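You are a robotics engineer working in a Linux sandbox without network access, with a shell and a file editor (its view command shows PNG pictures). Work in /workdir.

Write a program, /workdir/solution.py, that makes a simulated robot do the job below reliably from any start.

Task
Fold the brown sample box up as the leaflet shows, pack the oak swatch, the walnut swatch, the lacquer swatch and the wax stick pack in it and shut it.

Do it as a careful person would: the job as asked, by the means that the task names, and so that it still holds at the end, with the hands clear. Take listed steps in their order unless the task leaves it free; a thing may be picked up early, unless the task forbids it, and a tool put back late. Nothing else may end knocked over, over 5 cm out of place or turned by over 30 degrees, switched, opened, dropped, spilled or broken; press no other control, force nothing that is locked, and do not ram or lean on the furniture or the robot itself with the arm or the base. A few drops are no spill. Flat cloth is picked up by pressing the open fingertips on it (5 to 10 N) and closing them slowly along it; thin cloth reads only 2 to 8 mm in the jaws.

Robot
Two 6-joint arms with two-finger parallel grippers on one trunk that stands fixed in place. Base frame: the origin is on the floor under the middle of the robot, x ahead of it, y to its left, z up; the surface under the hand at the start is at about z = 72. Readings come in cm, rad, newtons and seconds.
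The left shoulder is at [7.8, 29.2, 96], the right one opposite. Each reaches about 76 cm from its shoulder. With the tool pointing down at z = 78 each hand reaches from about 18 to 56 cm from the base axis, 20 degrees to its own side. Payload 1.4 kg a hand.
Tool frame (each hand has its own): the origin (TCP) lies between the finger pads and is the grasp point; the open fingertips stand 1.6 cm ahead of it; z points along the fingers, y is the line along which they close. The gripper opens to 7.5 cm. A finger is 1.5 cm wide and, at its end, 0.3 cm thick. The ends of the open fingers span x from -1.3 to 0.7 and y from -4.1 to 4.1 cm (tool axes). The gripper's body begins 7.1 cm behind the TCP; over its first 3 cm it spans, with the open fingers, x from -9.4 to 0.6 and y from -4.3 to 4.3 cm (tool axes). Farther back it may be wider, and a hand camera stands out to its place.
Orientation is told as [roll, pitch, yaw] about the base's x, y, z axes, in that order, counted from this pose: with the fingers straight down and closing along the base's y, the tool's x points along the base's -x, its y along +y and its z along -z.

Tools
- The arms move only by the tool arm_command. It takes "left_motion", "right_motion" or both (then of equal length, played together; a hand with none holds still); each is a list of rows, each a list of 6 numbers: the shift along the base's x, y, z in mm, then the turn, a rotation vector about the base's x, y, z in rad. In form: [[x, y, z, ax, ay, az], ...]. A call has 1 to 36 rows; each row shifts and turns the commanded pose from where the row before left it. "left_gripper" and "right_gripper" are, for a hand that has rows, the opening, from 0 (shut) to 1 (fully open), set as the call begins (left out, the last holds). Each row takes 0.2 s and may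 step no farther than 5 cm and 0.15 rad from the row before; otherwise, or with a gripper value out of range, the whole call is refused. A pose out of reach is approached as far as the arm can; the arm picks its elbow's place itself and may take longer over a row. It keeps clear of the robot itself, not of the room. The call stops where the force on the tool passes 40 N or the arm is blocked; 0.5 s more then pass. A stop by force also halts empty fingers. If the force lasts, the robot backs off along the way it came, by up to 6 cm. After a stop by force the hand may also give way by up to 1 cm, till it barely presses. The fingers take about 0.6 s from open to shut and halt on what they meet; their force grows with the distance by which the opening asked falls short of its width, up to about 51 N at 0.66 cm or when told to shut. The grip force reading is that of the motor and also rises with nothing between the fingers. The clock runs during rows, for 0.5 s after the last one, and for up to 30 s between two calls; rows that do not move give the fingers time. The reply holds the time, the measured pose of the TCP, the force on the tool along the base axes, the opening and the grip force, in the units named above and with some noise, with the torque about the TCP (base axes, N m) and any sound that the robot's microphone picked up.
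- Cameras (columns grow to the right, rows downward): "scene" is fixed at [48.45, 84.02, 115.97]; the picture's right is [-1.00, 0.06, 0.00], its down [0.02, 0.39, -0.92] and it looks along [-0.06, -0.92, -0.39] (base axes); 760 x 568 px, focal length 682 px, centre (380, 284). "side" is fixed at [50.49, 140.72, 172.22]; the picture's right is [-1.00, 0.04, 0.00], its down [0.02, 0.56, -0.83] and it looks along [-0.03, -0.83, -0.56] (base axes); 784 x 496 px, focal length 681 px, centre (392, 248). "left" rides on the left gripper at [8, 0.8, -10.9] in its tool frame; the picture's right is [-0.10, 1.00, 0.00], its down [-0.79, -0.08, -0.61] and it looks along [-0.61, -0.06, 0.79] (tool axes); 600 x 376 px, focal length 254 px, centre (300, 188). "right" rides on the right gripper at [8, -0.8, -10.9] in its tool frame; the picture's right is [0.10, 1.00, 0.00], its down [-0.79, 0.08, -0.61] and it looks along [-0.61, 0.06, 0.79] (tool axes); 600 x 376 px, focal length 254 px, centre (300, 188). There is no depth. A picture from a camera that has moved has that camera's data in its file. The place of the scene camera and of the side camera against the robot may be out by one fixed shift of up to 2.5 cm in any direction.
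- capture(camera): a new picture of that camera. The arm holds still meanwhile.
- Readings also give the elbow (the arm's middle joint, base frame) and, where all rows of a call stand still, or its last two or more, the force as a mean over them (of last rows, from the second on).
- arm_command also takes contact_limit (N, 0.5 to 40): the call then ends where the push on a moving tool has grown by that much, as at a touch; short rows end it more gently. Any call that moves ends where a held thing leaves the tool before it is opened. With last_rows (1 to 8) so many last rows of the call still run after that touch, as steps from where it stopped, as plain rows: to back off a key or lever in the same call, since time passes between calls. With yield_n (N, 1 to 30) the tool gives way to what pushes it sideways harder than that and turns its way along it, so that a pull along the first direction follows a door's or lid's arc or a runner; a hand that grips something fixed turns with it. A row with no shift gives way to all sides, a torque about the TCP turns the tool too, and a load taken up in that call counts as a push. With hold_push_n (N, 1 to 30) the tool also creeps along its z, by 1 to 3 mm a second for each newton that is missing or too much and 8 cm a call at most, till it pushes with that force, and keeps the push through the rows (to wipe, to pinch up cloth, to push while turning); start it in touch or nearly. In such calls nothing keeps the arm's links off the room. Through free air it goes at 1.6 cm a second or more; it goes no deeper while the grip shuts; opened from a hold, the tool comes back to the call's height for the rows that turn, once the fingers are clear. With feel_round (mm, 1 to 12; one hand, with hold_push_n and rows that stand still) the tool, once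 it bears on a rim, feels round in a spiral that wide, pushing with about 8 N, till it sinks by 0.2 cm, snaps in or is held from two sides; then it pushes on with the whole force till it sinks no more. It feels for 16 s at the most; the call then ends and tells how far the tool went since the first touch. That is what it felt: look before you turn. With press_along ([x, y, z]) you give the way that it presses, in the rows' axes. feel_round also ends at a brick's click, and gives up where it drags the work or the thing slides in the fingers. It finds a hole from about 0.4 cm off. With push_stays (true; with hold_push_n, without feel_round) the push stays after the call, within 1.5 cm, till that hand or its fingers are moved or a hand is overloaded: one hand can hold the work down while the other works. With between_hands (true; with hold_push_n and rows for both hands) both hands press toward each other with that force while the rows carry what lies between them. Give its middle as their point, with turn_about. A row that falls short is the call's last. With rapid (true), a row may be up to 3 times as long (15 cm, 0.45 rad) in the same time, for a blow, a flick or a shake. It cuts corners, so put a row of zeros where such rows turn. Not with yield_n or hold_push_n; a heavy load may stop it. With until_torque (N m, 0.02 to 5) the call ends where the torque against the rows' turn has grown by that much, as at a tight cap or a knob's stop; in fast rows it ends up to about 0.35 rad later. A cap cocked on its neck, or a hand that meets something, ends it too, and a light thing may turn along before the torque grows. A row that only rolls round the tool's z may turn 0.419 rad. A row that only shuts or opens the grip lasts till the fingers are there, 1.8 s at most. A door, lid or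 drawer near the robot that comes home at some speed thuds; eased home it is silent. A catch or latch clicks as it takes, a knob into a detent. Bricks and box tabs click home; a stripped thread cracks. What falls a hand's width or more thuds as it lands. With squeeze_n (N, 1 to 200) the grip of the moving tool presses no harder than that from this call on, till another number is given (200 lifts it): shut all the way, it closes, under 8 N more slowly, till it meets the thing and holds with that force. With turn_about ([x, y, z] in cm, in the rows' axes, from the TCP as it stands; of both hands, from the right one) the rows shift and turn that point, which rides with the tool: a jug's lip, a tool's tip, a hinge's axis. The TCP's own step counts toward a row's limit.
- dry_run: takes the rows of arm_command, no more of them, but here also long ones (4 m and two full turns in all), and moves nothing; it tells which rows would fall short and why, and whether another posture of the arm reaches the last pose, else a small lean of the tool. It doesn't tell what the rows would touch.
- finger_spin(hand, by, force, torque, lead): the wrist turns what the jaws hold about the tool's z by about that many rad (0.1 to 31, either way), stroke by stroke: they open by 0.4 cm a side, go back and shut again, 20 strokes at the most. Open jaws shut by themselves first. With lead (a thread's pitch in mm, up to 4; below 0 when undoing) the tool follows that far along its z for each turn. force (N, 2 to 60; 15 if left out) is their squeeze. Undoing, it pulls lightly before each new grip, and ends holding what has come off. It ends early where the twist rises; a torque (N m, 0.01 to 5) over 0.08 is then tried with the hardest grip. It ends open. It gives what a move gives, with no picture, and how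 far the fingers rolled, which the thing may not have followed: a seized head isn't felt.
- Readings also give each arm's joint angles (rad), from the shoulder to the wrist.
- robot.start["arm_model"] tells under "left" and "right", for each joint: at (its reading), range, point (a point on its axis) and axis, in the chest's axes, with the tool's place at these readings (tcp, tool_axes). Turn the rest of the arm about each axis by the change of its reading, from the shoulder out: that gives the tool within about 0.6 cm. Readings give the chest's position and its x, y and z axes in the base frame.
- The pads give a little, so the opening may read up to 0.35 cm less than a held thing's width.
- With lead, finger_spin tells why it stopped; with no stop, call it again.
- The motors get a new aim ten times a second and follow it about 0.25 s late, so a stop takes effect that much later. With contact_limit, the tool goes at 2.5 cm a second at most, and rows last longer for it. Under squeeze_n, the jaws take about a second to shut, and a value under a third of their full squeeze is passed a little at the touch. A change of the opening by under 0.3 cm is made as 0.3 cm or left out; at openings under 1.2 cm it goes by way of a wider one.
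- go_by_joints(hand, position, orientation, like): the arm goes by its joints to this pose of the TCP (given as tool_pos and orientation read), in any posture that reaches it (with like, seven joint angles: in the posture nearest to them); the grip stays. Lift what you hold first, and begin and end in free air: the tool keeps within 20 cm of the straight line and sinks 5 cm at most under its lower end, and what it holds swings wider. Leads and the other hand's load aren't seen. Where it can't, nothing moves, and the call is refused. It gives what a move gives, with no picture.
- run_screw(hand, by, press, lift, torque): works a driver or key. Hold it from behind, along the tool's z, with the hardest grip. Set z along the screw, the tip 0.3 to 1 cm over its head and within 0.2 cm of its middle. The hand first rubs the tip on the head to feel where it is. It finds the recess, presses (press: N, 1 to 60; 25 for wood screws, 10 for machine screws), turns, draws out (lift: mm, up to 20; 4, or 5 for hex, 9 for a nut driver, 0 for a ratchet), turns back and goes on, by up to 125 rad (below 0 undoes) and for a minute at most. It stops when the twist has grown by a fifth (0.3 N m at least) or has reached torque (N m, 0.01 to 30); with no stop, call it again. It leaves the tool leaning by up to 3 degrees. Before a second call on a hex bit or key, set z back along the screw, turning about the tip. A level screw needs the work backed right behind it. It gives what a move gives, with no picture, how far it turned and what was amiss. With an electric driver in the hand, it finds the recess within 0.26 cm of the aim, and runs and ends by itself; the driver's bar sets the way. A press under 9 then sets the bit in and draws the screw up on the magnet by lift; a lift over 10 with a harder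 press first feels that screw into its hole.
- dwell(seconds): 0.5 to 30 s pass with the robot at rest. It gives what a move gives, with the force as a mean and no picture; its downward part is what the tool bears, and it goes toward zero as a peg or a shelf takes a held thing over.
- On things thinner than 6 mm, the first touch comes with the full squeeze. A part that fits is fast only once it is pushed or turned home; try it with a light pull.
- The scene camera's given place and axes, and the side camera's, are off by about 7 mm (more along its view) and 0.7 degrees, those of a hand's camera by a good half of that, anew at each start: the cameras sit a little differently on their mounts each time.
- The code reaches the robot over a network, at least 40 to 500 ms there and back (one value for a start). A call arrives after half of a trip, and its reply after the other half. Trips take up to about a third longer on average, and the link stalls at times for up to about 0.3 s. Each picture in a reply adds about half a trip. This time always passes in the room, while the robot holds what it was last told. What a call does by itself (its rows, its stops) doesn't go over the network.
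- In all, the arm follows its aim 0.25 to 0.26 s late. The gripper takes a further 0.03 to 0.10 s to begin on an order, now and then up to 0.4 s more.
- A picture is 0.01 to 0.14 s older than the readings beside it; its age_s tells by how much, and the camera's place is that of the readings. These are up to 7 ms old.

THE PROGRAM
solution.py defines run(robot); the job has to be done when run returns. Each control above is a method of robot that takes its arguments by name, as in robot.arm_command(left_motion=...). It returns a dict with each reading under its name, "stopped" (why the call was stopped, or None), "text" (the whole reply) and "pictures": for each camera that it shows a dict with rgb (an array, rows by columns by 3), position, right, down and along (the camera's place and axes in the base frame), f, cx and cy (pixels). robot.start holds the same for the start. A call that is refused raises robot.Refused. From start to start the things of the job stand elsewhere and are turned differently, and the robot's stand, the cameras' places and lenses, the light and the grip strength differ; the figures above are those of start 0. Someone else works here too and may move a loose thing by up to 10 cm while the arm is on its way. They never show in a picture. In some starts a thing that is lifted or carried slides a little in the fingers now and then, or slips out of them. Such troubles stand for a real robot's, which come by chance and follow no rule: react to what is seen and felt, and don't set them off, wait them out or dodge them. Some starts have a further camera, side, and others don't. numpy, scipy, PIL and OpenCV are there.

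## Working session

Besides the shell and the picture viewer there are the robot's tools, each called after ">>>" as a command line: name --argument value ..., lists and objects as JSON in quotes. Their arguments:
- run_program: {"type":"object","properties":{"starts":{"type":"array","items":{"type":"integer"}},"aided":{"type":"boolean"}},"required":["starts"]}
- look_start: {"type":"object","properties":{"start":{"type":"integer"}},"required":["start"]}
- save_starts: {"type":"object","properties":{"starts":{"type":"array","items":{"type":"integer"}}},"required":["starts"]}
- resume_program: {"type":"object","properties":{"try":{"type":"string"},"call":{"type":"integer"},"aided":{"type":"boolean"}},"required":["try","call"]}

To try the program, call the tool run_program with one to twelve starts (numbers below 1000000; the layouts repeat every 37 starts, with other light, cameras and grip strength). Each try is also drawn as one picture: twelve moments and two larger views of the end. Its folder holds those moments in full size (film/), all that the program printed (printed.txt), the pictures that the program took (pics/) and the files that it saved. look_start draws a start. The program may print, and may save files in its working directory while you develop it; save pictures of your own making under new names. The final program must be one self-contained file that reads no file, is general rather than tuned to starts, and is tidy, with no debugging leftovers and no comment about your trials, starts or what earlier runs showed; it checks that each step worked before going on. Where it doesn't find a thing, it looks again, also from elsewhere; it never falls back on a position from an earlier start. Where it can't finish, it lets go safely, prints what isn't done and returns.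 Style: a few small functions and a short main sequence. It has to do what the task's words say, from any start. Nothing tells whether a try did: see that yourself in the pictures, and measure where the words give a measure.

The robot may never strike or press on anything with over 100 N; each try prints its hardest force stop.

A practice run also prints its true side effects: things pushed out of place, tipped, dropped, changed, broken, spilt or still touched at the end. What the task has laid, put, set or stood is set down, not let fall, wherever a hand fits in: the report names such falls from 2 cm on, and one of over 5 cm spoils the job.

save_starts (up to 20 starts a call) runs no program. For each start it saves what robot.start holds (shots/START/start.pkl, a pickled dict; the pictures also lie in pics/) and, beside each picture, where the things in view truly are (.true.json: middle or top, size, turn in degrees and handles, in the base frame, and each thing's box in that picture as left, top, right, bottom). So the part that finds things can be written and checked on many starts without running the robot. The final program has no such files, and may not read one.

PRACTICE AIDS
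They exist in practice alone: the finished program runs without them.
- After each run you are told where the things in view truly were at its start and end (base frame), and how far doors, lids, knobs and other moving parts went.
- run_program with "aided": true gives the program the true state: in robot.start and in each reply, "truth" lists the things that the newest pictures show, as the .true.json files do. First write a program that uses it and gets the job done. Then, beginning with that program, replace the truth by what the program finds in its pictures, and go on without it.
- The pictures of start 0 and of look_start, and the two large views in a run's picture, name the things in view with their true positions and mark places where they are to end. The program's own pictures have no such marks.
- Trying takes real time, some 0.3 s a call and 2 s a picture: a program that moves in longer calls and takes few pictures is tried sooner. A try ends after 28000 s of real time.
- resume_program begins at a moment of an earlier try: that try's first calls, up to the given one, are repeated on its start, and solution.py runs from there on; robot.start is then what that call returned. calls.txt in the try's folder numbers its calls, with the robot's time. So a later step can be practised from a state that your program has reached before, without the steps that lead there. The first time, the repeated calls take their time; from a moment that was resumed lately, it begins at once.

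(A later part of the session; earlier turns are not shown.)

```bash
cd /workdir; ls; wc -l src/*.py dev/*.py
```

```text
__pycache__
cp.pkl
dev
pics
runs
shots
solution.py
src
start0
    69 src/a_base.py
   155 src/b_model.py
   142 src/c_view.py
   113 src/d_kin.py
   211 src/e_cell.py
   365 src/f_fold.py
    54 src/g_lid.py
    24 dev/common.py
    16 dev/dbg.py
    10 dev/e1.py
    29 dev/e10.py
    47 dev/e11.py
    30 dev/e2.py
    13 dev/e3.py
    10 dev/e4.py
    22 dev/e5.py
    36 dev/e6.py
    32 dev/e7.py
    36 dev/e8.py
    47 dev/e9.py
    33 dev/fake.py
    58 dev/feas.py
    77 dev/hooks.py
    32 dev/kin.py
    13 dev/lag.py
    60 dev/lib0.py
    82 dev/lib1.py
    18 dev/lib2.py
    15 dev/looks.py
    32 dev/map.py
    31 dev/map2.py
    24 dev/map3.py
    14 dev/mont.py
    51 dev/outl.py
    15 dev/pin.py
    17 dev/top.py
    13 dev/top2.py
    12 dev/x1.py
    28 dev/x2.py
    68 dev/x3.py
     6 dev/x4.py
     3 dev/x5.py
     9 dev/x6.py
     5 dev/x7.py
    16 dev/x8.py
    13 dev/x9.py
  2206 total
```

```bash
cd /workdir; cat src/a_base.py src/b_model.py src/c_view.py
```

```text
import re
from contextlib import suppress
from functools import lru_cache, partial
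from itertools import product

import cv2
import numpy as np
from scipy.ndimage import map_coordinates
from scipy.spatial.distance import cdist
from scipy.spatial.transform import Rotation

HANDS = ("left", "right")
DOWN = np.diag([-1.0, 1.0, -1.0])
X, Y, Z = np.eye(3)
TIP = 1.6
CARD = 0.3


def vec(*values):
    return np.array(values, float)


def unit(v):
    return v / np.maximum(np.linalg.norm(v, axis=-1, keepdims=True), 1e-9)


def rot(v):
    angle = float(np.sqrt(v[0] ** 2 + v[1] ** 2 + v[2] ** 2))
    if angle < 1e-12:
        return np.eye(3)
    k = np.array([[0, -v[2], v[1]], [v[2], 0, -v[0]], [-v[1], v[0], 0]]) / angle
    return np.eye(3) + np.sin(angle) * k + (1 - np.cos(angle)) * k @ k


def rotvec(matrix):
    return Rotation.from_matrix(matrix).as_rotvec()


def turn_z(degrees):
    return rot([0, 0, np.radians(degrees)])


def heading(degrees):
    return vec(np.cos(np.radians(degrees)), np.sin(np.radians(degrees)), 0)


def wrap(degrees, period=360):
    return (degrees + period / 2) % period - period / 2


def tool_axes(back, camera):
    """The tool's axes when its body lies toward `back` of the fingertips and its camera toward `camera`."""
    z = -unit(back)
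    x = unit(camera - (camera @ z) * z)
    return np.array([x, np.cross(z, x), z]).T


def leaning(toward, degrees):
    return np.cos(np.radians(degrees)) * Z + np.sin(np.radians(degrees)) * toward


class Failed(Exception):
    """A step did not work."""


class Slipped(Failed):
    """What the fingers held has left them."""


# ---- The box: panels in the flat blank's frame (cm; x to its right, y to the lid) ----

def mirrored(half):
    return half + [(-x, y) for x, y in half[::-1]]


def make_panels():
    """name: (parent, point on the hinge, outward direction, outline)."""
    panels = {
        "floor": (None, (0, 0), (0, 1), mirrored([(8.65, -7.66), (8.65, 7.66)])),
        "front": ("floor", (0, -7.66), (0, -1), mirrored([(8.75, -12.36), (8.75, -7.66)])),
        "top": ("front", (0, -12.36), (0, -1), mirrored([(8.35, -13.04), (8.35, -12.36)])),
        "inner": ("top", (0, -13.04), (0, -1), mirrored([
            (3.0, -17.55), (3.15, -17.85), (6.3, -17.85), (6.45, -17.55), (8.02, -17.55), (8.35, -13.04)])),
        "back": ("floor", (0, 7.66), (0, 1), mirrored([(8.5, 7.66), (8.5, 12.38)])),
        "lid": ("back", (0, 12.38), (0, 1), mirrored([(8.15, 12.38), (8.15, 26.65)])),
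        "tuck": ("lid", (0, 26.65), (0, 1), mirrored([(7.75, 26.65), (6.55, 30.6)]))}
    for tag, s in (("R", 1), ("L", -1)):
        for name, parent, point, out, outline in (
                ("side", "floor", (8.65, 0), (1, 0), [(8.65, -7.33), (13.35, -7.33), (13.35, 7.33), (8.65, 7.33)]),
                ("fear", "side" + tag, (11, -7.33), (0, -1),
                 [(8.95, -13.3), (12.05, -13.3), (13.17, -11.4), (13.17, -7.33), (8.95, -7.33)]),
                ("bear", "side" + tag, (11, 7.33), (0, 1),
                 [(8.95, 7.33), (13.17, 7.33), (13.17, 10.85), (12.05, 12.75), (8.95, 12.75)]),
                ("wing", "lid", (8.15, 19.5), (1, 0),
                 [(8.15, 13.0), (9.15, 13.3), (10.1, 14.05), (11.1, 15.35), (12.08, 17.05), (12.08, 24.5), (8.15, 25.95)])):
            panels[name + tag] = (parent, (s * point[0], point[1]), (s * out[0], out[1]),
                                  [(s * x, y) for x, y in outline][::s])
    return {name: (parent, vec(*point, CARD / 2), vec(*out, 0), np.array(outline, float))
            for name, (parent, point, out, outline) in panels.items()}


PANELS = make_panels()
NAMES = list(PANELS)
HINGES = [name for name in NAMES[1:] if name != "top"]
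SLOTS = [np.array([(s * 2.9, -7.28), (s * 2.9, -6.76), (s * 6.6, -6.76), (s * 6.6, -7.28)][::s]) for s in (1, -1)]


def panel_frames(angles):
    """Each panel's turn and shift in the box frame, for hinge angles in degrees.

    The inner wall's angle is shared between the two creases of the wall's top.
    """
    frames = {"floor": (np.eye(3), np.zeros(3))}
    angles = {**angles, "top": angles["inner"] / 2, "inner": angles["inner"] / 2}
    for name in NAMES[1:]:
        parent, point, out, _ = PANELS[name]
        turn, shift = frames[parent]
        fold = rot(vec(out[1], -out[0], 0) * np.radians(angles[name]))
        frames[name] = (turn @ fold, shift + turn @ (point - fold @ point))
    return frames


def inside(outline, points):
    x, y = points[..., 0, None], points[..., 1, None]
    a, b = outline, np.roll(outline, -1, 0)
    rise = np.where(a[:, 1] == b[:, 1], 1e-9, b[:, 1] - a[:, 1])
    crossed = ((a[:, 1] > y) != (b[:, 1] > y)) & (x < a[:, 0] + (y - a[:, 1]) * (b[:, 0] - a[:, 0]) / rise)
    return crossed.sum(-1) % 2 == 1


def make_rim():
    """Points along all panel edges: panel, place, outward normal, and whether the edge is a cut."""
    rim = []
    loops = [(i, PANELS[name][3]) for i, name in enumerate(NAMES)] + [(0, slot) for slot in SLOTS]
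    for index, outline in loops:
        for a, b in zip(outline, np.roll(outline, -1, 0)):
            length = np.linalg.norm(b - a)
            if length < 0.9:
                continue
            normal = vec(b[1] - a[1], a[0] - b[0]) / length
            for t in np.linspace(0.35 / length, 1 - 0.35 / length, int(length * 2)):
                point = a + t * (b - a)
                joined = any(inside(p[3], point + 0.05 * normal) for i, p in enumerate(PANELS.values()) if i != index)
                rim.append((index, *point, CARD / 2, *normal, 0, not joined))
    rim = np.array(rim)
    return rim[:, 0].astype(int), rim[:, 1:4], rim[:, 4:7], rim[:, 7] > 0


RIM_PANEL, RIM_POINT, RIM_NORMAL, RIM_CUT = make_rim()


def make_grid():
    """Points all over each panel."""
    grid = np.mgrid[-13.3:13.4:0.7, -17.8:30.6:0.7, CARD / 2:CARD].reshape(3, -1).T
    return {name: np.r_[grid[inside(PANELS[name][3], grid)], RIM_POINT[RIM_PANEL == i]] for i, name in enumerate(NAMES)}


GRID = make_grid()


def card_points(angles, without=()):
    frames = panel_frames(angles)
    return np.concatenate([GRID[name] @ frames[name][0].T + frames[name][1] for name in NAMES if name not in without])


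def card_depths(frames, eye, points):
    """For each panel, where the rays from the eye through the points meet it (1 is at the point)."""
    depths = np.full((len(NAMES), len(points)), np.inf)
    for i, name in enumerate(NAMES):
        turn, shift = frames[name]
        start, ray = (eye - shift) @ turn, (points - eye) @ turn
        face = CARD if start[2] > CARD / 2 else 0.0
        t = (face - start[2]) / np.where(ray[:, 2] == 0, 1e-9, ray[:, 2])
        spot = start + t[:, None] * ray
        hit = (t > 0) & inside(PANELS[name][3], spot)
        if i == 0:
            hit &= ~(inside(SLOTS[0], spot) | inside(SLOTS[1], spot))
        depths[i, hit] = t[hit]
    return depths


def visible_edges(angles, eye):
    """Places where, seen from the eye, brown card borders on a dark cut edge or on the background.

    Returns the panels, the points, the edges' directions, and directions that lead off the brown.
    """
    frames = panel_frames(angles)
    turns = np.array([frames[name][0] for name in NAMES])[RIM_PANEL]
    shifts = np.array([frames[name][1] for name in NAMES])[RIM_PANEL]
    middle = np.einsum("nij,nj->ni", turns, RIM_POINT) + shifts
    out = np.einsum("nij,nj->ni", turns, RIM_NORMAL)
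    along = np.cross(turns[:, :, 2], out)
    view = unit(eye - middle)
    facing = (view * turns[:, :, 2]).sum(1)
    face = turns[:, :, 2] * np.sign(facing)[:, None]
    across = unit(np.cross(along, view))
    across *= np.sign((across * out).sum(1))[:, None]
    near, far = middle + face * CARD / 2, middle - face * CARD / 2
    reach = np.linalg.norm(eye - middle, axis=1)
    cut_shows = RIM_CUT & (CARD * (view * out).sum(1) / reach > 0.004)
    near = np.where(RIM_CUT[:, None], near, middle + across * CARD / 2)
    outer = np.where(cut_shows[:, None], far, near)
    own = RIM_PANEL[None] == np.arange(len(NAMES))[:, None]
    depths = np.where(own, np.inf, card_depths(frames, eye, near - across * 0.1)).min(0)
    shown = depths > 1 - 0.25 / reach
    behind = np.where(own & (RIM_PANEL > 0), np.inf, card_depths(frames, eye, outer + across * 0.1)).min(0)
    first = shown & (np.abs(facing) > 0.1) & (cut_shows | np.isinf(behind))
    second = shown & cut_shows & np.isfinite(behind) & (behind > 1)
    return (np.r_[RIM_PANEL[first], RIM_PANEL[second]], np.r_[near[first], far[second]],
            np.r_[along[first], along[second]], np.r_[across[first], -across[second]])


def carried_by(hinge):
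    """Which panels turn with a hinge."""
    moved = {hinge}
    for name in NAMES:
        if PANELS[name][0] in moved:
            moved.add(name)
    return np.array([name in moved for name in NAMES])


CARRIED = {hinge: carried_by(hinge) for hinge in HINGES}


# ---- Pictures ----

class View:
    """One picture with its camera; eye and axes are in whatever frame the caller sets."""

    def __init__(self, picture):
        self.rgb = np.asarray(picture["rgb"])
        self.eye = vec(*picture["position"])
        u, _, v = np.linalg.svd(np.array([picture["right"], picture["down"], picture["along"]]).T)
        self.axes = u @ v
        self.f, self.centre = picture["f"], vec(picture["cx"], picture["cy"])
        colour = self.rgb.astype(np.float32)
        self.brown = cv2.GaussianBlur(colour[..., 0] - colour[..., 2], (0, 0), 0.6)
        self.level = max(float(np.percentile(self.brown, 97)), 25.0)
        bright = colour.max(2)
        dark = (bright < 0.42 * np.percentile(bright, 90)) & (self.brown < 0.22 * self.level)
        thick = cv2.morphologyEx(dark.astype(np.uint8), cv2.MORPH_OPEN, np.ones((9, 9)))
        self.masked = cv2.dilate(thick, np.ones((9, 9)))

    def pixels(self, points):
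        local = (points - self.eye) @ self.axes
        return local[..., :2] / np.maximum(local[..., 2:], 0.5) * self.f + self.centre

    def rays(self, pixels):
        flat = (np.asarray(pixels, float) - self.centre) / self.f
        return np.concatenate([flat, np.ones_like(flat[..., :1])], -1) @ self.axes.T

    def on_plane(self, pixels, z):
        rays = self.rays(pixels)
        return self.eye + rays * ((z - self.eye[2]) / rays[..., 2])[..., None]

    def shift(self, step, about):
        turn = rot(step[3:])
        self.eye, self.axes = about + turn @ (self.eye - about) + step[:3], turn @ self.axes


def sample(image, pixels, order=1, outside=0.0):
    return map_coordinates(image, [pixels[..., 1] - 0.5, pixels[..., 0] - 0.5], order=order, cval=outside)


def edge_profiles(view, angles, radius):
    """How strongly brown ends at each offset across each edge that the model predicts."""
    panel, points, along, across = visible_edges(angles, view.eye)
    at = view.pixels(points)
    tangent = unit(view.pixels(points + 0.05 * along) - at)
    normal = np.c_[tangent[:, 1], -tangent[:, 0]]
    normal *= np.sign(((view.pixels(points + 0.05 * across) - at) * normal).sum(1))[:, None]
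    keep = (sample(view.masked, at, 0, 1) == 0) & ((points - view.eye) @ view.axes[:, 2] > 2)
    panel, points, at, normal, tangent = panel[keep], points[keep], at[keep], normal[keep], tangent[keep]
    offsets = np.arange(-radius - 1, radius + 1.01, 0.5)
    line = at[:, None] + offsets[None, :, None] * normal[:, None]
    values = sum(sample(view.brown, line + k * tangent[:, None]) for k in (-1.5, 0, 1.5)) / 3
    drop = (values[:, :-4] - values[:, 4:]) / view.level
    drop *= sample(view.masked, line[:, 2:-2], 0, 1) == 0
    return panel, points, at, normal, offsets[2:-2], np.clip(drop, 0, None)


def match_edges(view, angles, radius):
    panel, points, at, normal, offsets, drop = edge_profiles(view, angles, radius)
    score = np.minimum(drop, 0.3 + 0.3 * drop) * (1 - 0.5 * (offsets / (radius + 0.5)) ** 2)
    best = score.argmax(1)
    near = np.abs(offsets[None] - offsets[best][:, None]) <= 1.0
    weights = near * drop ** 2 + 1e-9 * near
    return panel, points, at, normal, (weights * offsets).sum(1) / weights.sum(1), drop[np.arange(len(best)), best] > 0.1


def fit_view(view, angles, about, spread, free, radii, unsure=()):
    """Move the view (about a point) and the free hinges until the model's edges lie on the picture's.

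    spread: how far the view may be off (three in cm, three in degrees); free: the same for hinges.
    The panels that hang on the unsure hinges are left out.
    """
    prior = 1 / np.r_[spread[:3], np.radians(spread[3:]), np.radians(list(free.values()))] ** 2
    total = np.zeros(len(prior))
    for radius in radii:
        panel, points, at, normal, offset, found = match_edges(view, angles, radius)
        for name in unsure:
            found &= ~CARRIED[name][panel]
        if found.sum() < 8:
            break
        frames = panel_frames(angles)
        motions = [np.broadcast_to(-axis, points.shape) for axis in np.eye(3)]
        motions += [-np.cross(axis, points - about - total[:3]) for axis in np.eye(3)]
        for name in free:
            turn, shift = frames[name]
            _, point, out, _ = PANELS[name]
            motions.append(np.cross(turn @ vec(out[1], -out[0], 0), points - turn @ point - shift) * CARRIED[name][panel, None])
        jacobian = np.stack([((view.pixels(points + 1e-4 * m) - at) * normal).sum(1) * 1e4 for m in motions], 1)
        step, noise = np.zeros(len(prior)), max(radius / 4, 0.8)
        for scale in (3, 2, 1.5, 1, 1, 1):
            weight = found / (1 + ((offset - jacobian @ step) / (scale * noise)) ** 2) / (2 * noise) ** 2
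            step = np.linalg.solve(jacobian.T @ (jacobian * weight[:, None]) + np.diag(prior),
                                   jacobian.T @ (weight * offset) - prior * total)
        view.shift(step[:6], about + total[:3])
        for name, change in zip(free, step[6:]):
            angles[name] += np.degrees(change)
        total += step
    panel, _, _, _, offset, found = match_edges(view, angles, 4)
    good = found & (np.abs(offset) < 1.6)
    return {name: (int(good[panel == i].sum()), int((panel == i).sum())) for i, name in enumerate(NAMES)}


def scan_hinge(view, angles, hinges, spread):
    """Set hinges that bend together to the angle, near the expected one, that the picture bears out best."""
    def support(change):
        trial = {**angles, **{name: angles[name] + change for name in hinges}}
        panel, _, _, _, _, drop = edge_profiles(view, trial, 3)
        seen = np.minimum(drop[CARRIED[hinges[0]][panel]].max(1, initial=0), 0.3) / 0.3
        return (seen - 0.4).sum() - (change / spread) ** 2

    change = max(np.linspace(-2 * spread, 2 * spread, 25), key=support)
    for name in hinges:
        angles[name] += change


def finger_tips(pictures):
    """Pixels of the two open fingertips, from pictures with different backgrounds."""
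    bright = np.max([np.asarray(p["rgb"]).max(2) for p in pictures], 0).astype(np.float32)
    tips = []
    for column, lean in ((230, -1), (370, 1)):
        patch = cv2.resize(bright[130:220, column - 45:column + 45], None, fx=4, fy=4, interpolation=cv2.INTER_LINEAR)
        seed = (330, 180 + lean * 60)
        finger = np.median(patch[seed[0] - 10:seed[0] + 10, seed[1] - 10:seed[1] + 10])
        dark = (patch < 0.55 * finger + 0.45 * np.percentile(patch[:200], 50)).astype(np.uint8)
        _, labels = cv2.connectedComponents(cv2.morphologyEx(dark, cv2.MORPH_OPEN, cv2.getStructuringElement(cv2.MORPH_ELLIPSE, (15, 15))))
        rows, columns = np.nonzero(labels == labels[seed])
        top = rows.min()
        tips.append((column - 45 + (columns[rows < top + 10].mean() + 0.5) / 4, 130 + top / 4))
    return np.array(tips)


def camera_mount(pictures, tool):
    """The hand camera's place and axes in the tool frame, set so that it sees the fingertips where they are."""
    view = View(pictures[0])
    view.eye, view.axes = (view.eye - tool[0]) @ tool[1], tool[1].T @ view.axes
    rays = unit(view.rays(finger_tips(pictures)))
    across = [np.eye(3) - np.outer(ray, ray) for ray in rays]
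    tips = [vec(0.5, -3.97, TIP), vec(0.5, 3.97, TIP)]
    eye = np.linalg.solve(sum(across), sum(a @ tip for a, tip in zip(across, tips)))
    return (eye if np.linalg.norm(eye - view.eye) < 1.8 else view.eye), view.axes
```

```bash
cd /workdir; cat src/d_kin.py src/e_cell.py
```

```text
# ---- The arms' shape and kinematics; tips and axes may be single poses or arrays of them ----

JOINTS = [0, 1, 3, 4, 5, 6]
STIFFNESS = vec(80, 80, 80, 10, 10, 10)
FINGER = np.array([(0, 0.6, 0.25), (1.6, 1.3, 0.5), (3, 2.5, 0.8), (4.7, 4, 1.5), (6.5, 7.3, 2.4), (8, 9.4, 2.55),
                   (10.5, 9.4, 2.55)])


@lru_cache(200)
def hand_points(width):
    """Points on the outside of the hand, in the tool's axes from the middle between the fingertips."""
    points = [(x, side * (width / 2 + thickness), -behind) for behind, flare, thickness in FINGER
              for x in np.linspace(-flare, 0.6, 2 + int(behind / 2)) for side in (1, -1)]
    points += [(x, y, z) for x in (-9.4, -4.4, 0.6) for y in (-4.3, 0, 4.3) for z in (-8.7, -11.7)]
    points += [2.8 * heading(turn) + vec(-4.45, 0, z) for turn in range(0, 360, 60) for z in (-14, -18, -22)]
    points += [(x, y, z) for x in (4, 7.8, 10.3) for y in (-1.8, 1.8) for z in (-12.3, -15)]
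    return np.array(points)


def hand_meets(pose, width, points, margin=0.3):
    """Whether the hand, short of its very tips, meets the table or any of the points."""
    own = hand_points(width)
    if (own[own[:, 2] < -2] @ pose[1][2]).min() + pose[0][2] < margin:
        return True
    x, y, z = ((points - pose[0]) @ pose[1]).T
    y, behind = np.abs(y), -z
    flare, thickness = (np.interp(behind, FINGER[:, 0], FINGER[:, i]) + margin for i in (1, 2))
    finger = (np.abs(behind - 5.5) < 5.5) & (x > -flare) & (x < 0.6 + margin) & (y > width / 2 - margin) & (y < width / 2 + thickness)
    palm = (np.abs(behind - 10.2) < 1.5 + margin) & (np.abs(x + 4.4) < 5 + margin) & (y < 4.3 + margin)
    wrist = (np.abs(behind - 20) < 9) & (np.hypot(x + 4.45, y) < 3 + margin)
    camera = (np.abs(behind - 13.6) < 1.4 + margin) & (np.abs(x - 5) < 5.3 + margin) & (y < 1.8 + margin)
    return (finger | palm | wrist | camera).any()


def gap(balls, others):
    """The least distance between two sets of balls (rows of x, y, z, radius)."""
    return (cdist(balls[:, :3], others[:, :3]) - balls[:, 3:] - others[:, 3]).min()


def trunk_gap(tip, axes, width):
    """How far the hand stays from the place, round the trunk's crossbar, that the arms refuse to enter."""
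    x, z = (axes[..., i, :] @ hand_points(width).T + tip[..., i, None] for i in (0, 2))
    return np.maximum(x - 16.3, np.abs(z - 84) - 5.1).min(-1)


class Kinematics:
    def __init__(self, start, hand):
        model, chest = start["arm_model"][hand], vec(*start["chest position"])
        self.zero = np.array(model["at"])[JOINTS]
        self.limits = np.array(model["range"])[JOINTS]
        self.points = np.array(model["point"])[JOINTS] + chest
        self.axes = unit(np.array(model["axis"])[JOINTS])
        self.tool = np.array(model["tool_axes"]).T
        self.tip = vec(*model["tcp"]) + chest + TIP * self.tool[:, 2]
        tip, axes, _, points = self.forward(np.zeros(6))
        wrist = vec(points[5, 0], *points[4, 1:])
        self.wrist = (wrist - tip) @ axes
        self.links = np.diff([*points[:4], wrist], axis=0)[:, ::2]
        self.mirror = vec(1, np.sign(self.axes[0, 2]), 1)

    def forward(self, joints):
        """The fingertip's place, the tool's axes, the Jacobian there, and points on the joints."""
        turn, shift, points, axes = np.eye(3), np.zeros(3), [], []
        for point, axis, change in zip(self.points, self.axes, joints - self.zero):
            points.append(turn @ point + shift)
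            axes.append(turn @ axis)
            own = rot(axis * change)
            turn, shift = turn @ own, shift + turn @ (point - own @ point)
        tip, points, axes = turn @ self.tip + shift, np.array(points), np.array(axes)
        return tip, turn @ self.tool, np.r_[np.cross(axes, tip - points).T, axes.T], points

    def inverse(self, tip, axes):
        shoulder, upper, fore, last = self.links
        wrist = (tip + axes @ self.wrist - self.points[0]) * self.mirror
        swing = np.arctan2(wrist[..., 1], wrist[..., 0])
        cos, sin = np.cos(swing), np.sin(swing)
        (x0, x1, x2), (z0, z1, z2) = ((cos * v[..., 0] + sin * v[..., 1], cos * v[..., 1] - sin * v[..., 0], v[..., 2])
                                      for v in (axes[..., 0] * self.mirror, axes[..., 2] * self.mirror))
        pitch, bend = np.arctan2(-z0, -z2) + np.pi, np.arccos(np.clip(z1, -1, 1))
        ahead, up = np.sin(pitch), np.cos(pitch)
        roll = np.arctan2(x1 * np.sin(bend) - z1 * (x0 * ahead + x2 * up), x0 * up - x2 * ahead)
        out = np.hypot(wrist[..., 0], wrist[..., 1]) - shoulder[0] - last[1] * ahead
        high = wrist[..., 2] - shoulder[1] - last[1] * up
        a, b = upper[1], np.hypot(*fore)
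        knee = np.arccos(np.clip((out ** 2 + high ** 2 - a ** 2 - b ** 2) / (2 * a * b), -1, 1))
        lift = np.arctan2(out, high) - np.arctan2(b * np.sin(knee), a + b * np.cos(knee))
        elbow = knee - np.arctan2(*fore)
        return np.stack([swing, lift, elbow, pitch - lift - elbow, bend, roll], -1)

    def spare(self, tip, axes, width):
        """How far (rad) a pose lies within the joints' ranges; below 0 if it is out of reach."""
        joints, (low, high) = self.inverse(tip, axes), self.limits.T
        return np.min([np.minimum(joints - low, high - joints).min(-1), (joints[..., 2] - 0.55) / 4,
                       trunk_gap(tip, axes, width) / 15], 0)

    def shape(self, tip, axes, width):
        """Balls that cover the hand, the wrist and the forearm."""
        _, _, jacobian, points = self.forward(self.inverse(tip, axes))
        hand = hand_points(width) @ axes.T + tip
        links = [*np.linspace(points[2], points[3], 7), points[4], points[4] - 2.5 * jacobian[3:, 4]]
        return np.r_[np.c_[hand, np.zeros(len(hand))], np.c_[links, np.full(len(links), 3.7)]]

    def pushing(self, tip, axes, force, lever=(0, 0, 0)):
        """The pose to command so that the soft joints push with this force (N), or as much of it as they bear."""
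        joints = self.inverse(tip, axes)
        at, turned, jacobian, _ = self.forward(joints)
        torque = (jacobian[:3].T @ force + jacobian[3:].T @ np.cross(lever, force)) / 100
        pushed, bent, _, _ = self.forward(joints + torque / STIFFNESS)
        excess = max(np.linalg.norm(pushed - at) / 11, np.linalg.norm(rotvec(bent @ turned.T)) / 0.34, 1)
        pushed, bent, _, _ = self.forward(joints + torque / STIFFNESS / excess)
        return tip + pushed - at, bent @ turned.T @ axes


# ---- The robot; poses are (fingertip, tool axes) in the box frame, whose z is 0 on the table ----

def stacked(path):
    return np.array([pose[0] for pose in path]), np.array([pose[1] for pose in path])


class Hand:
    def __init__(self, cell, name):
        self.cell, self.name = cell, name
        self.arm = Kinematics(cell.reply, name)
        self.offset, self.twist, self.lead = np.zeros(3), np.eye(3), np.zeros(3)
        self.command = self.read()
        tip, axes = self.command
        self.mount = camera_mount([cell.reply["pictures"][name]], (tip - TIP * axes[:, 2], axes))

    def reading(self, key):
        return np.array(self.cell.reply[f"{self.name}_{key}"])

    @property
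    def width(self):
        return float(self.reading("gripper_width"))

    @property
    def force(self):
        return self.reading("contact_force") @ self.cell.turn

    def read(self):
        axes = Rotation.from_euler("xyz", self.reading("orientation")).as_matrix() @ DOWN
        return self.reading("tool_pos") + TIP * axes[:, 2], axes

    def to_box(self, pose):
        return (pose[0] + self.offset - self.cell.origin) @ self.cell.turn, self.cell.turn.T @ self.twist @ pose[1]

    def to_base(self, pose):
        return pose[0] @ self.cell.turn.T + self.cell.origin - self.offset, self.twist.T @ self.cell.turn @ pose[1]

    @property
    def pose(self):
        return self.to_box(self.read())

    @property
    def aim(self):
        tip, axes = self.to_box(self.command)
        return tip - self.lead, axes

    def finger(self, toward):
        """Where the inner edge of the fingertip on that side is."""
        tip, axes = self.pose
        return tip + axes[:, 1] * np.sign(axes[:, 1] @ toward) * self.width / 2

    def toward_shoulder(self, spot):
        return unit(((self.arm.points[0] - self.cell.origin) @ self.cell.turn - spot) * vec(1, 1, 0))

    def follows(self, path, width=7.5):
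        """How many of these poses, from the first on, the arm can take with a little to spare."""
        return int(np.cumprod(self.arm.spare(*self.to_base(stacked(path)), width + 0.6) > self.cell.margin).sum())

    def reaches(self, path, width=7.5):
        return self.follows(path, width) == len(path)

    def room(self, path, width):
        """The room that the arm takes along these poses."""
        return np.concatenate([self.arm.shape(*self.to_base(pose), width) for pose in path])

    def pushing(self, pose, force, lever=(0, 0, 0)):
        turn = self.cell.turn
        return self.to_box(self.arm.pushing(*self.to_base(pose), turn @ force, turn @ vec(*lever)))

    def rows(self, path, step, turn):
        """For each pose, the rows that lead to it."""
        rows, (tip, axes) = [], self.command
        for pose in path:
            new_tip, new_axes = self.to_base((pose[0] + self.lead, pose[1]))
            shift = new_tip - tip - TIP * (new_axes[:, 2] - axes[:, 2])
            spin = rotvec(new_axes @ axes.T)
            count = int(max(1, np.ceil(np.linalg.norm(shift) / step), np.ceil(np.linalg.norm(spin) / turn)))
            rows.append([np.r_[10 * shift, spin] / count] * count)
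            tip, axes = new_tip, new_axes
        return rows

    def follow(self, rows):
        tip, axes = self.command
        for row in rows:
            turned = rot(row[3:]) @ axes
            tip, axes = tip + row[:3] / 10 + TIP * (turned[:, 2] - axes[:, 2]), turned
        self.command = tip, axes

    def move(self, path, width=None, **options):
        self.cell.move({self: path}, {} if width is None else {self: width}, **options)

    def trim(self, within=0.15):
        """In free air, bring the hand to where it is aimed, by leading the soft joints."""
        pose = self.aim
        for _ in range(4):
            miss = pose[0] - self.pose[0]
            if np.linalg.norm(miss) < within:
                break
            self.lead = np.clip(self.lead + miss, -1.5, 1.5)
            self.move([pose])
        note("  trim", self.cell.robot.n, self.lead, (pose[0] - self.pose[0]), np.degrees(rotvec(pose[1] @ self.pose[1].T)).round(1))  # dev

    def swing(self, joints, width=None):
        """Go through free air to these joint angles."""
        self.lead = np.zeros(3)
        start = self.arm.inverse(*self.command)
        count = int(np.abs(joints - start).max() / 0.11) + 1
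        path = [self.to_box(self.arm.forward(start + (joints - start) * (k + 1) / count)[:2]) for k in range(count)]
        self.move(path, width, step=4.5, turn=0.145)
        tip, axes = self.read()
        if np.linalg.norm(tip - self.command[0]) > 2 or np.linalg.norm(rotvec(axes @ self.command[1].T)) > 0.1:
            note("resync", self.name, tip - self.command[0])  # dev
            self.command = tip, axes

    def travel(self, pose, width=None):
        if self.arm.spare(*self.to_base(pose), self.width if width is None else width) < -0.02:
            raise Failed(f"the {self.name} hand cannot reach {np.round(pose[0])}")
        self.swing(self.arm.inverse(*self.to_base(pose)), width)

    def back_off(self, distance, width=None):
        """Draw the fingers back along themselves, without any push."""
        tip, axes = self.pose
        with suppress(Failed):
            self.move([(tip, axes), (tip - distance * axes[:, 2], axes)], width)

    def park(self):
        side = 1 if self.name == "left" else -1
        tip = vec(27, 33 * side, 98)
        if np.linalg.norm(self.command[0] - tip) > 3:
            self.swing(self.arm.inverse(tip, DOWN))

    def view(self):
        """A picture of the hand's camera, placed in the box frame."""
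        view = View(self.cell.robot.capture(camera=self.name)["pictures"][self.name])
        tip, axes = self.pose
        view.eye, view.axes = tip + axes @ (self.mount[0] - TIP * Z), axes @ self.mount[1]
        return view

    def look(self, slid=0.0, **unsure):
        """Measure where the hand is against the box, and the hinges named (each with how unsure it is, in degrees).

        slid tells how far (cm) the box may have slid. Returns the share of each panel's edges that was found.
        """
        cell, view, (tip, axes) = self.cell, self.view(), self.pose
        cheat(cell, unsure)  # dev
        before = dict(cell.angles), view.eye, view.axes  # dev
        spread = vec(0.5 + slid, 0.5 + slid, 0.5, 2, 2, 3 + 2 * slid)
        fit_view(view, cell.angles, tip, spread, {}, (24, 16, 10, 6), [name for name in unsure if unsure[name] > 5])
        for name in unsure:
            if unsure[name] > 5:
                scan_hinge(view, cell.angles, [name], unsure[name])
        counts = fit_view(view, cell.angles, tip, spread / 2, dict.fromkeys(unsure, 6), (8, 6, 4, 3))
        seen_axes = view.axes @ self.mount[1].T
        seen = view.eye - seen_axes @ (self.mount[0] - TIP * Z)
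        share = slid ** 2 / (slid ** 2 + 0.3 ** 2)
        anchor = cell.origin + cell.turn @ tip
        cell.turn = cell.turn @ rot(-share * rotvec(seen_axes @ axes.T)[2] * Z)
        cell.origin = anchor - cell.turn @ (tip + share * (seen - tip) * vec(1, 1, 0))
        read_tip, read_axes = self.read()
        self.offset, self.twist = cell.origin + cell.turn @ seen - read_tip, cell.turn @ seen_axes @ read_axes.T
        looked(self, view, before, slid, unsure, counts)  # dev
        return {name: good / max(total, 4) for name, (good, total) in counts.items()}


class Cell:
    def __init__(self, robot):
        self.robot, self.reply = robot, robot.start
        self.origin, self.turn = vec(0, 0, 72), np.eye(3)
        self.angles, self.margin, self.clicks = dict.fromkeys(HINGES, 0.0), 0.04, 0
        self.left, self.right = Hand(self, "left"), Hand(self, "right")

    @property
    def yaw(self):
        return np.degrees(np.arctan2(self.turn[1, 0], self.turn[0, 0]))

    def wait(self, seconds):
        self.reply = self.robot.dwell(seconds=seconds)

    def other(self, hand):
        return self.left if hand is self.right else self.right

    def play(self, rows, count, options):
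        """Run the hands' rows. Returns None, or else the row at which they stopped and why."""
        for start in range(0, count, 36):
            part = {hand: (own + [np.zeros(6)] * count)[start:min(start + 36, count)] for hand, own in rows.items()}
            self.reply = self.robot.arm_command(**{hand.name + "_motion": [row.tolist() for row in own]
                                                   for hand, own in part.items()}, **options)
            self.clicks += self.reply["text"].count("click")
            why = self.reply["stopped"]
            for hand in (self.left, self.right):
                hand.follow(part.get(hand, ()))
                if why or hand.name + " hand out of reach" in self.reply["text"]:
                    hand.command = hand.read()
            if why or "out of reach" in self.reply["text"]:
                row = re.search(r"row (\d+)", why or "")
                return start + (int(row[1]) if row else count), why or "a pose was out of reach"

    def move(self, paths, widths, step=2.5, turn=0.12, settle=0, carrying=False, **options):
        """Move the hands through their poses; the widths are in cm. Unless carrying, card may leave the fingers."""
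        options.update({hand.name + "_gripper": min(max(width / 7.5, 0), 1) for hand, width in widths.items()})
        idle = {hand: [hand.aim] for hand in (self.left, self.right) if hand not in paths}
        for _ in range(5):
            legs = {hand: hand.rows(path, step, turn) for hand, path in paths.items()}
            rows = {hand: sum(own, []) for hand, own in legs.items()}
            stop = self.play(rows, max(map(len, rows.values())) + settle, options)
            if not stop:
                return
            if carrying or "left the tool" not in stop[1]:
                break
            paths = {**idle, **{hand: path[min(np.searchsorted(np.cumsum([*map(len, legs[hand])]), stop[0]), len(path) - 1):]
                                for hand, path in paths.items()}}
        raise (Slipped if "left the tool" in stop[1] else Failed)(stop[1])
```

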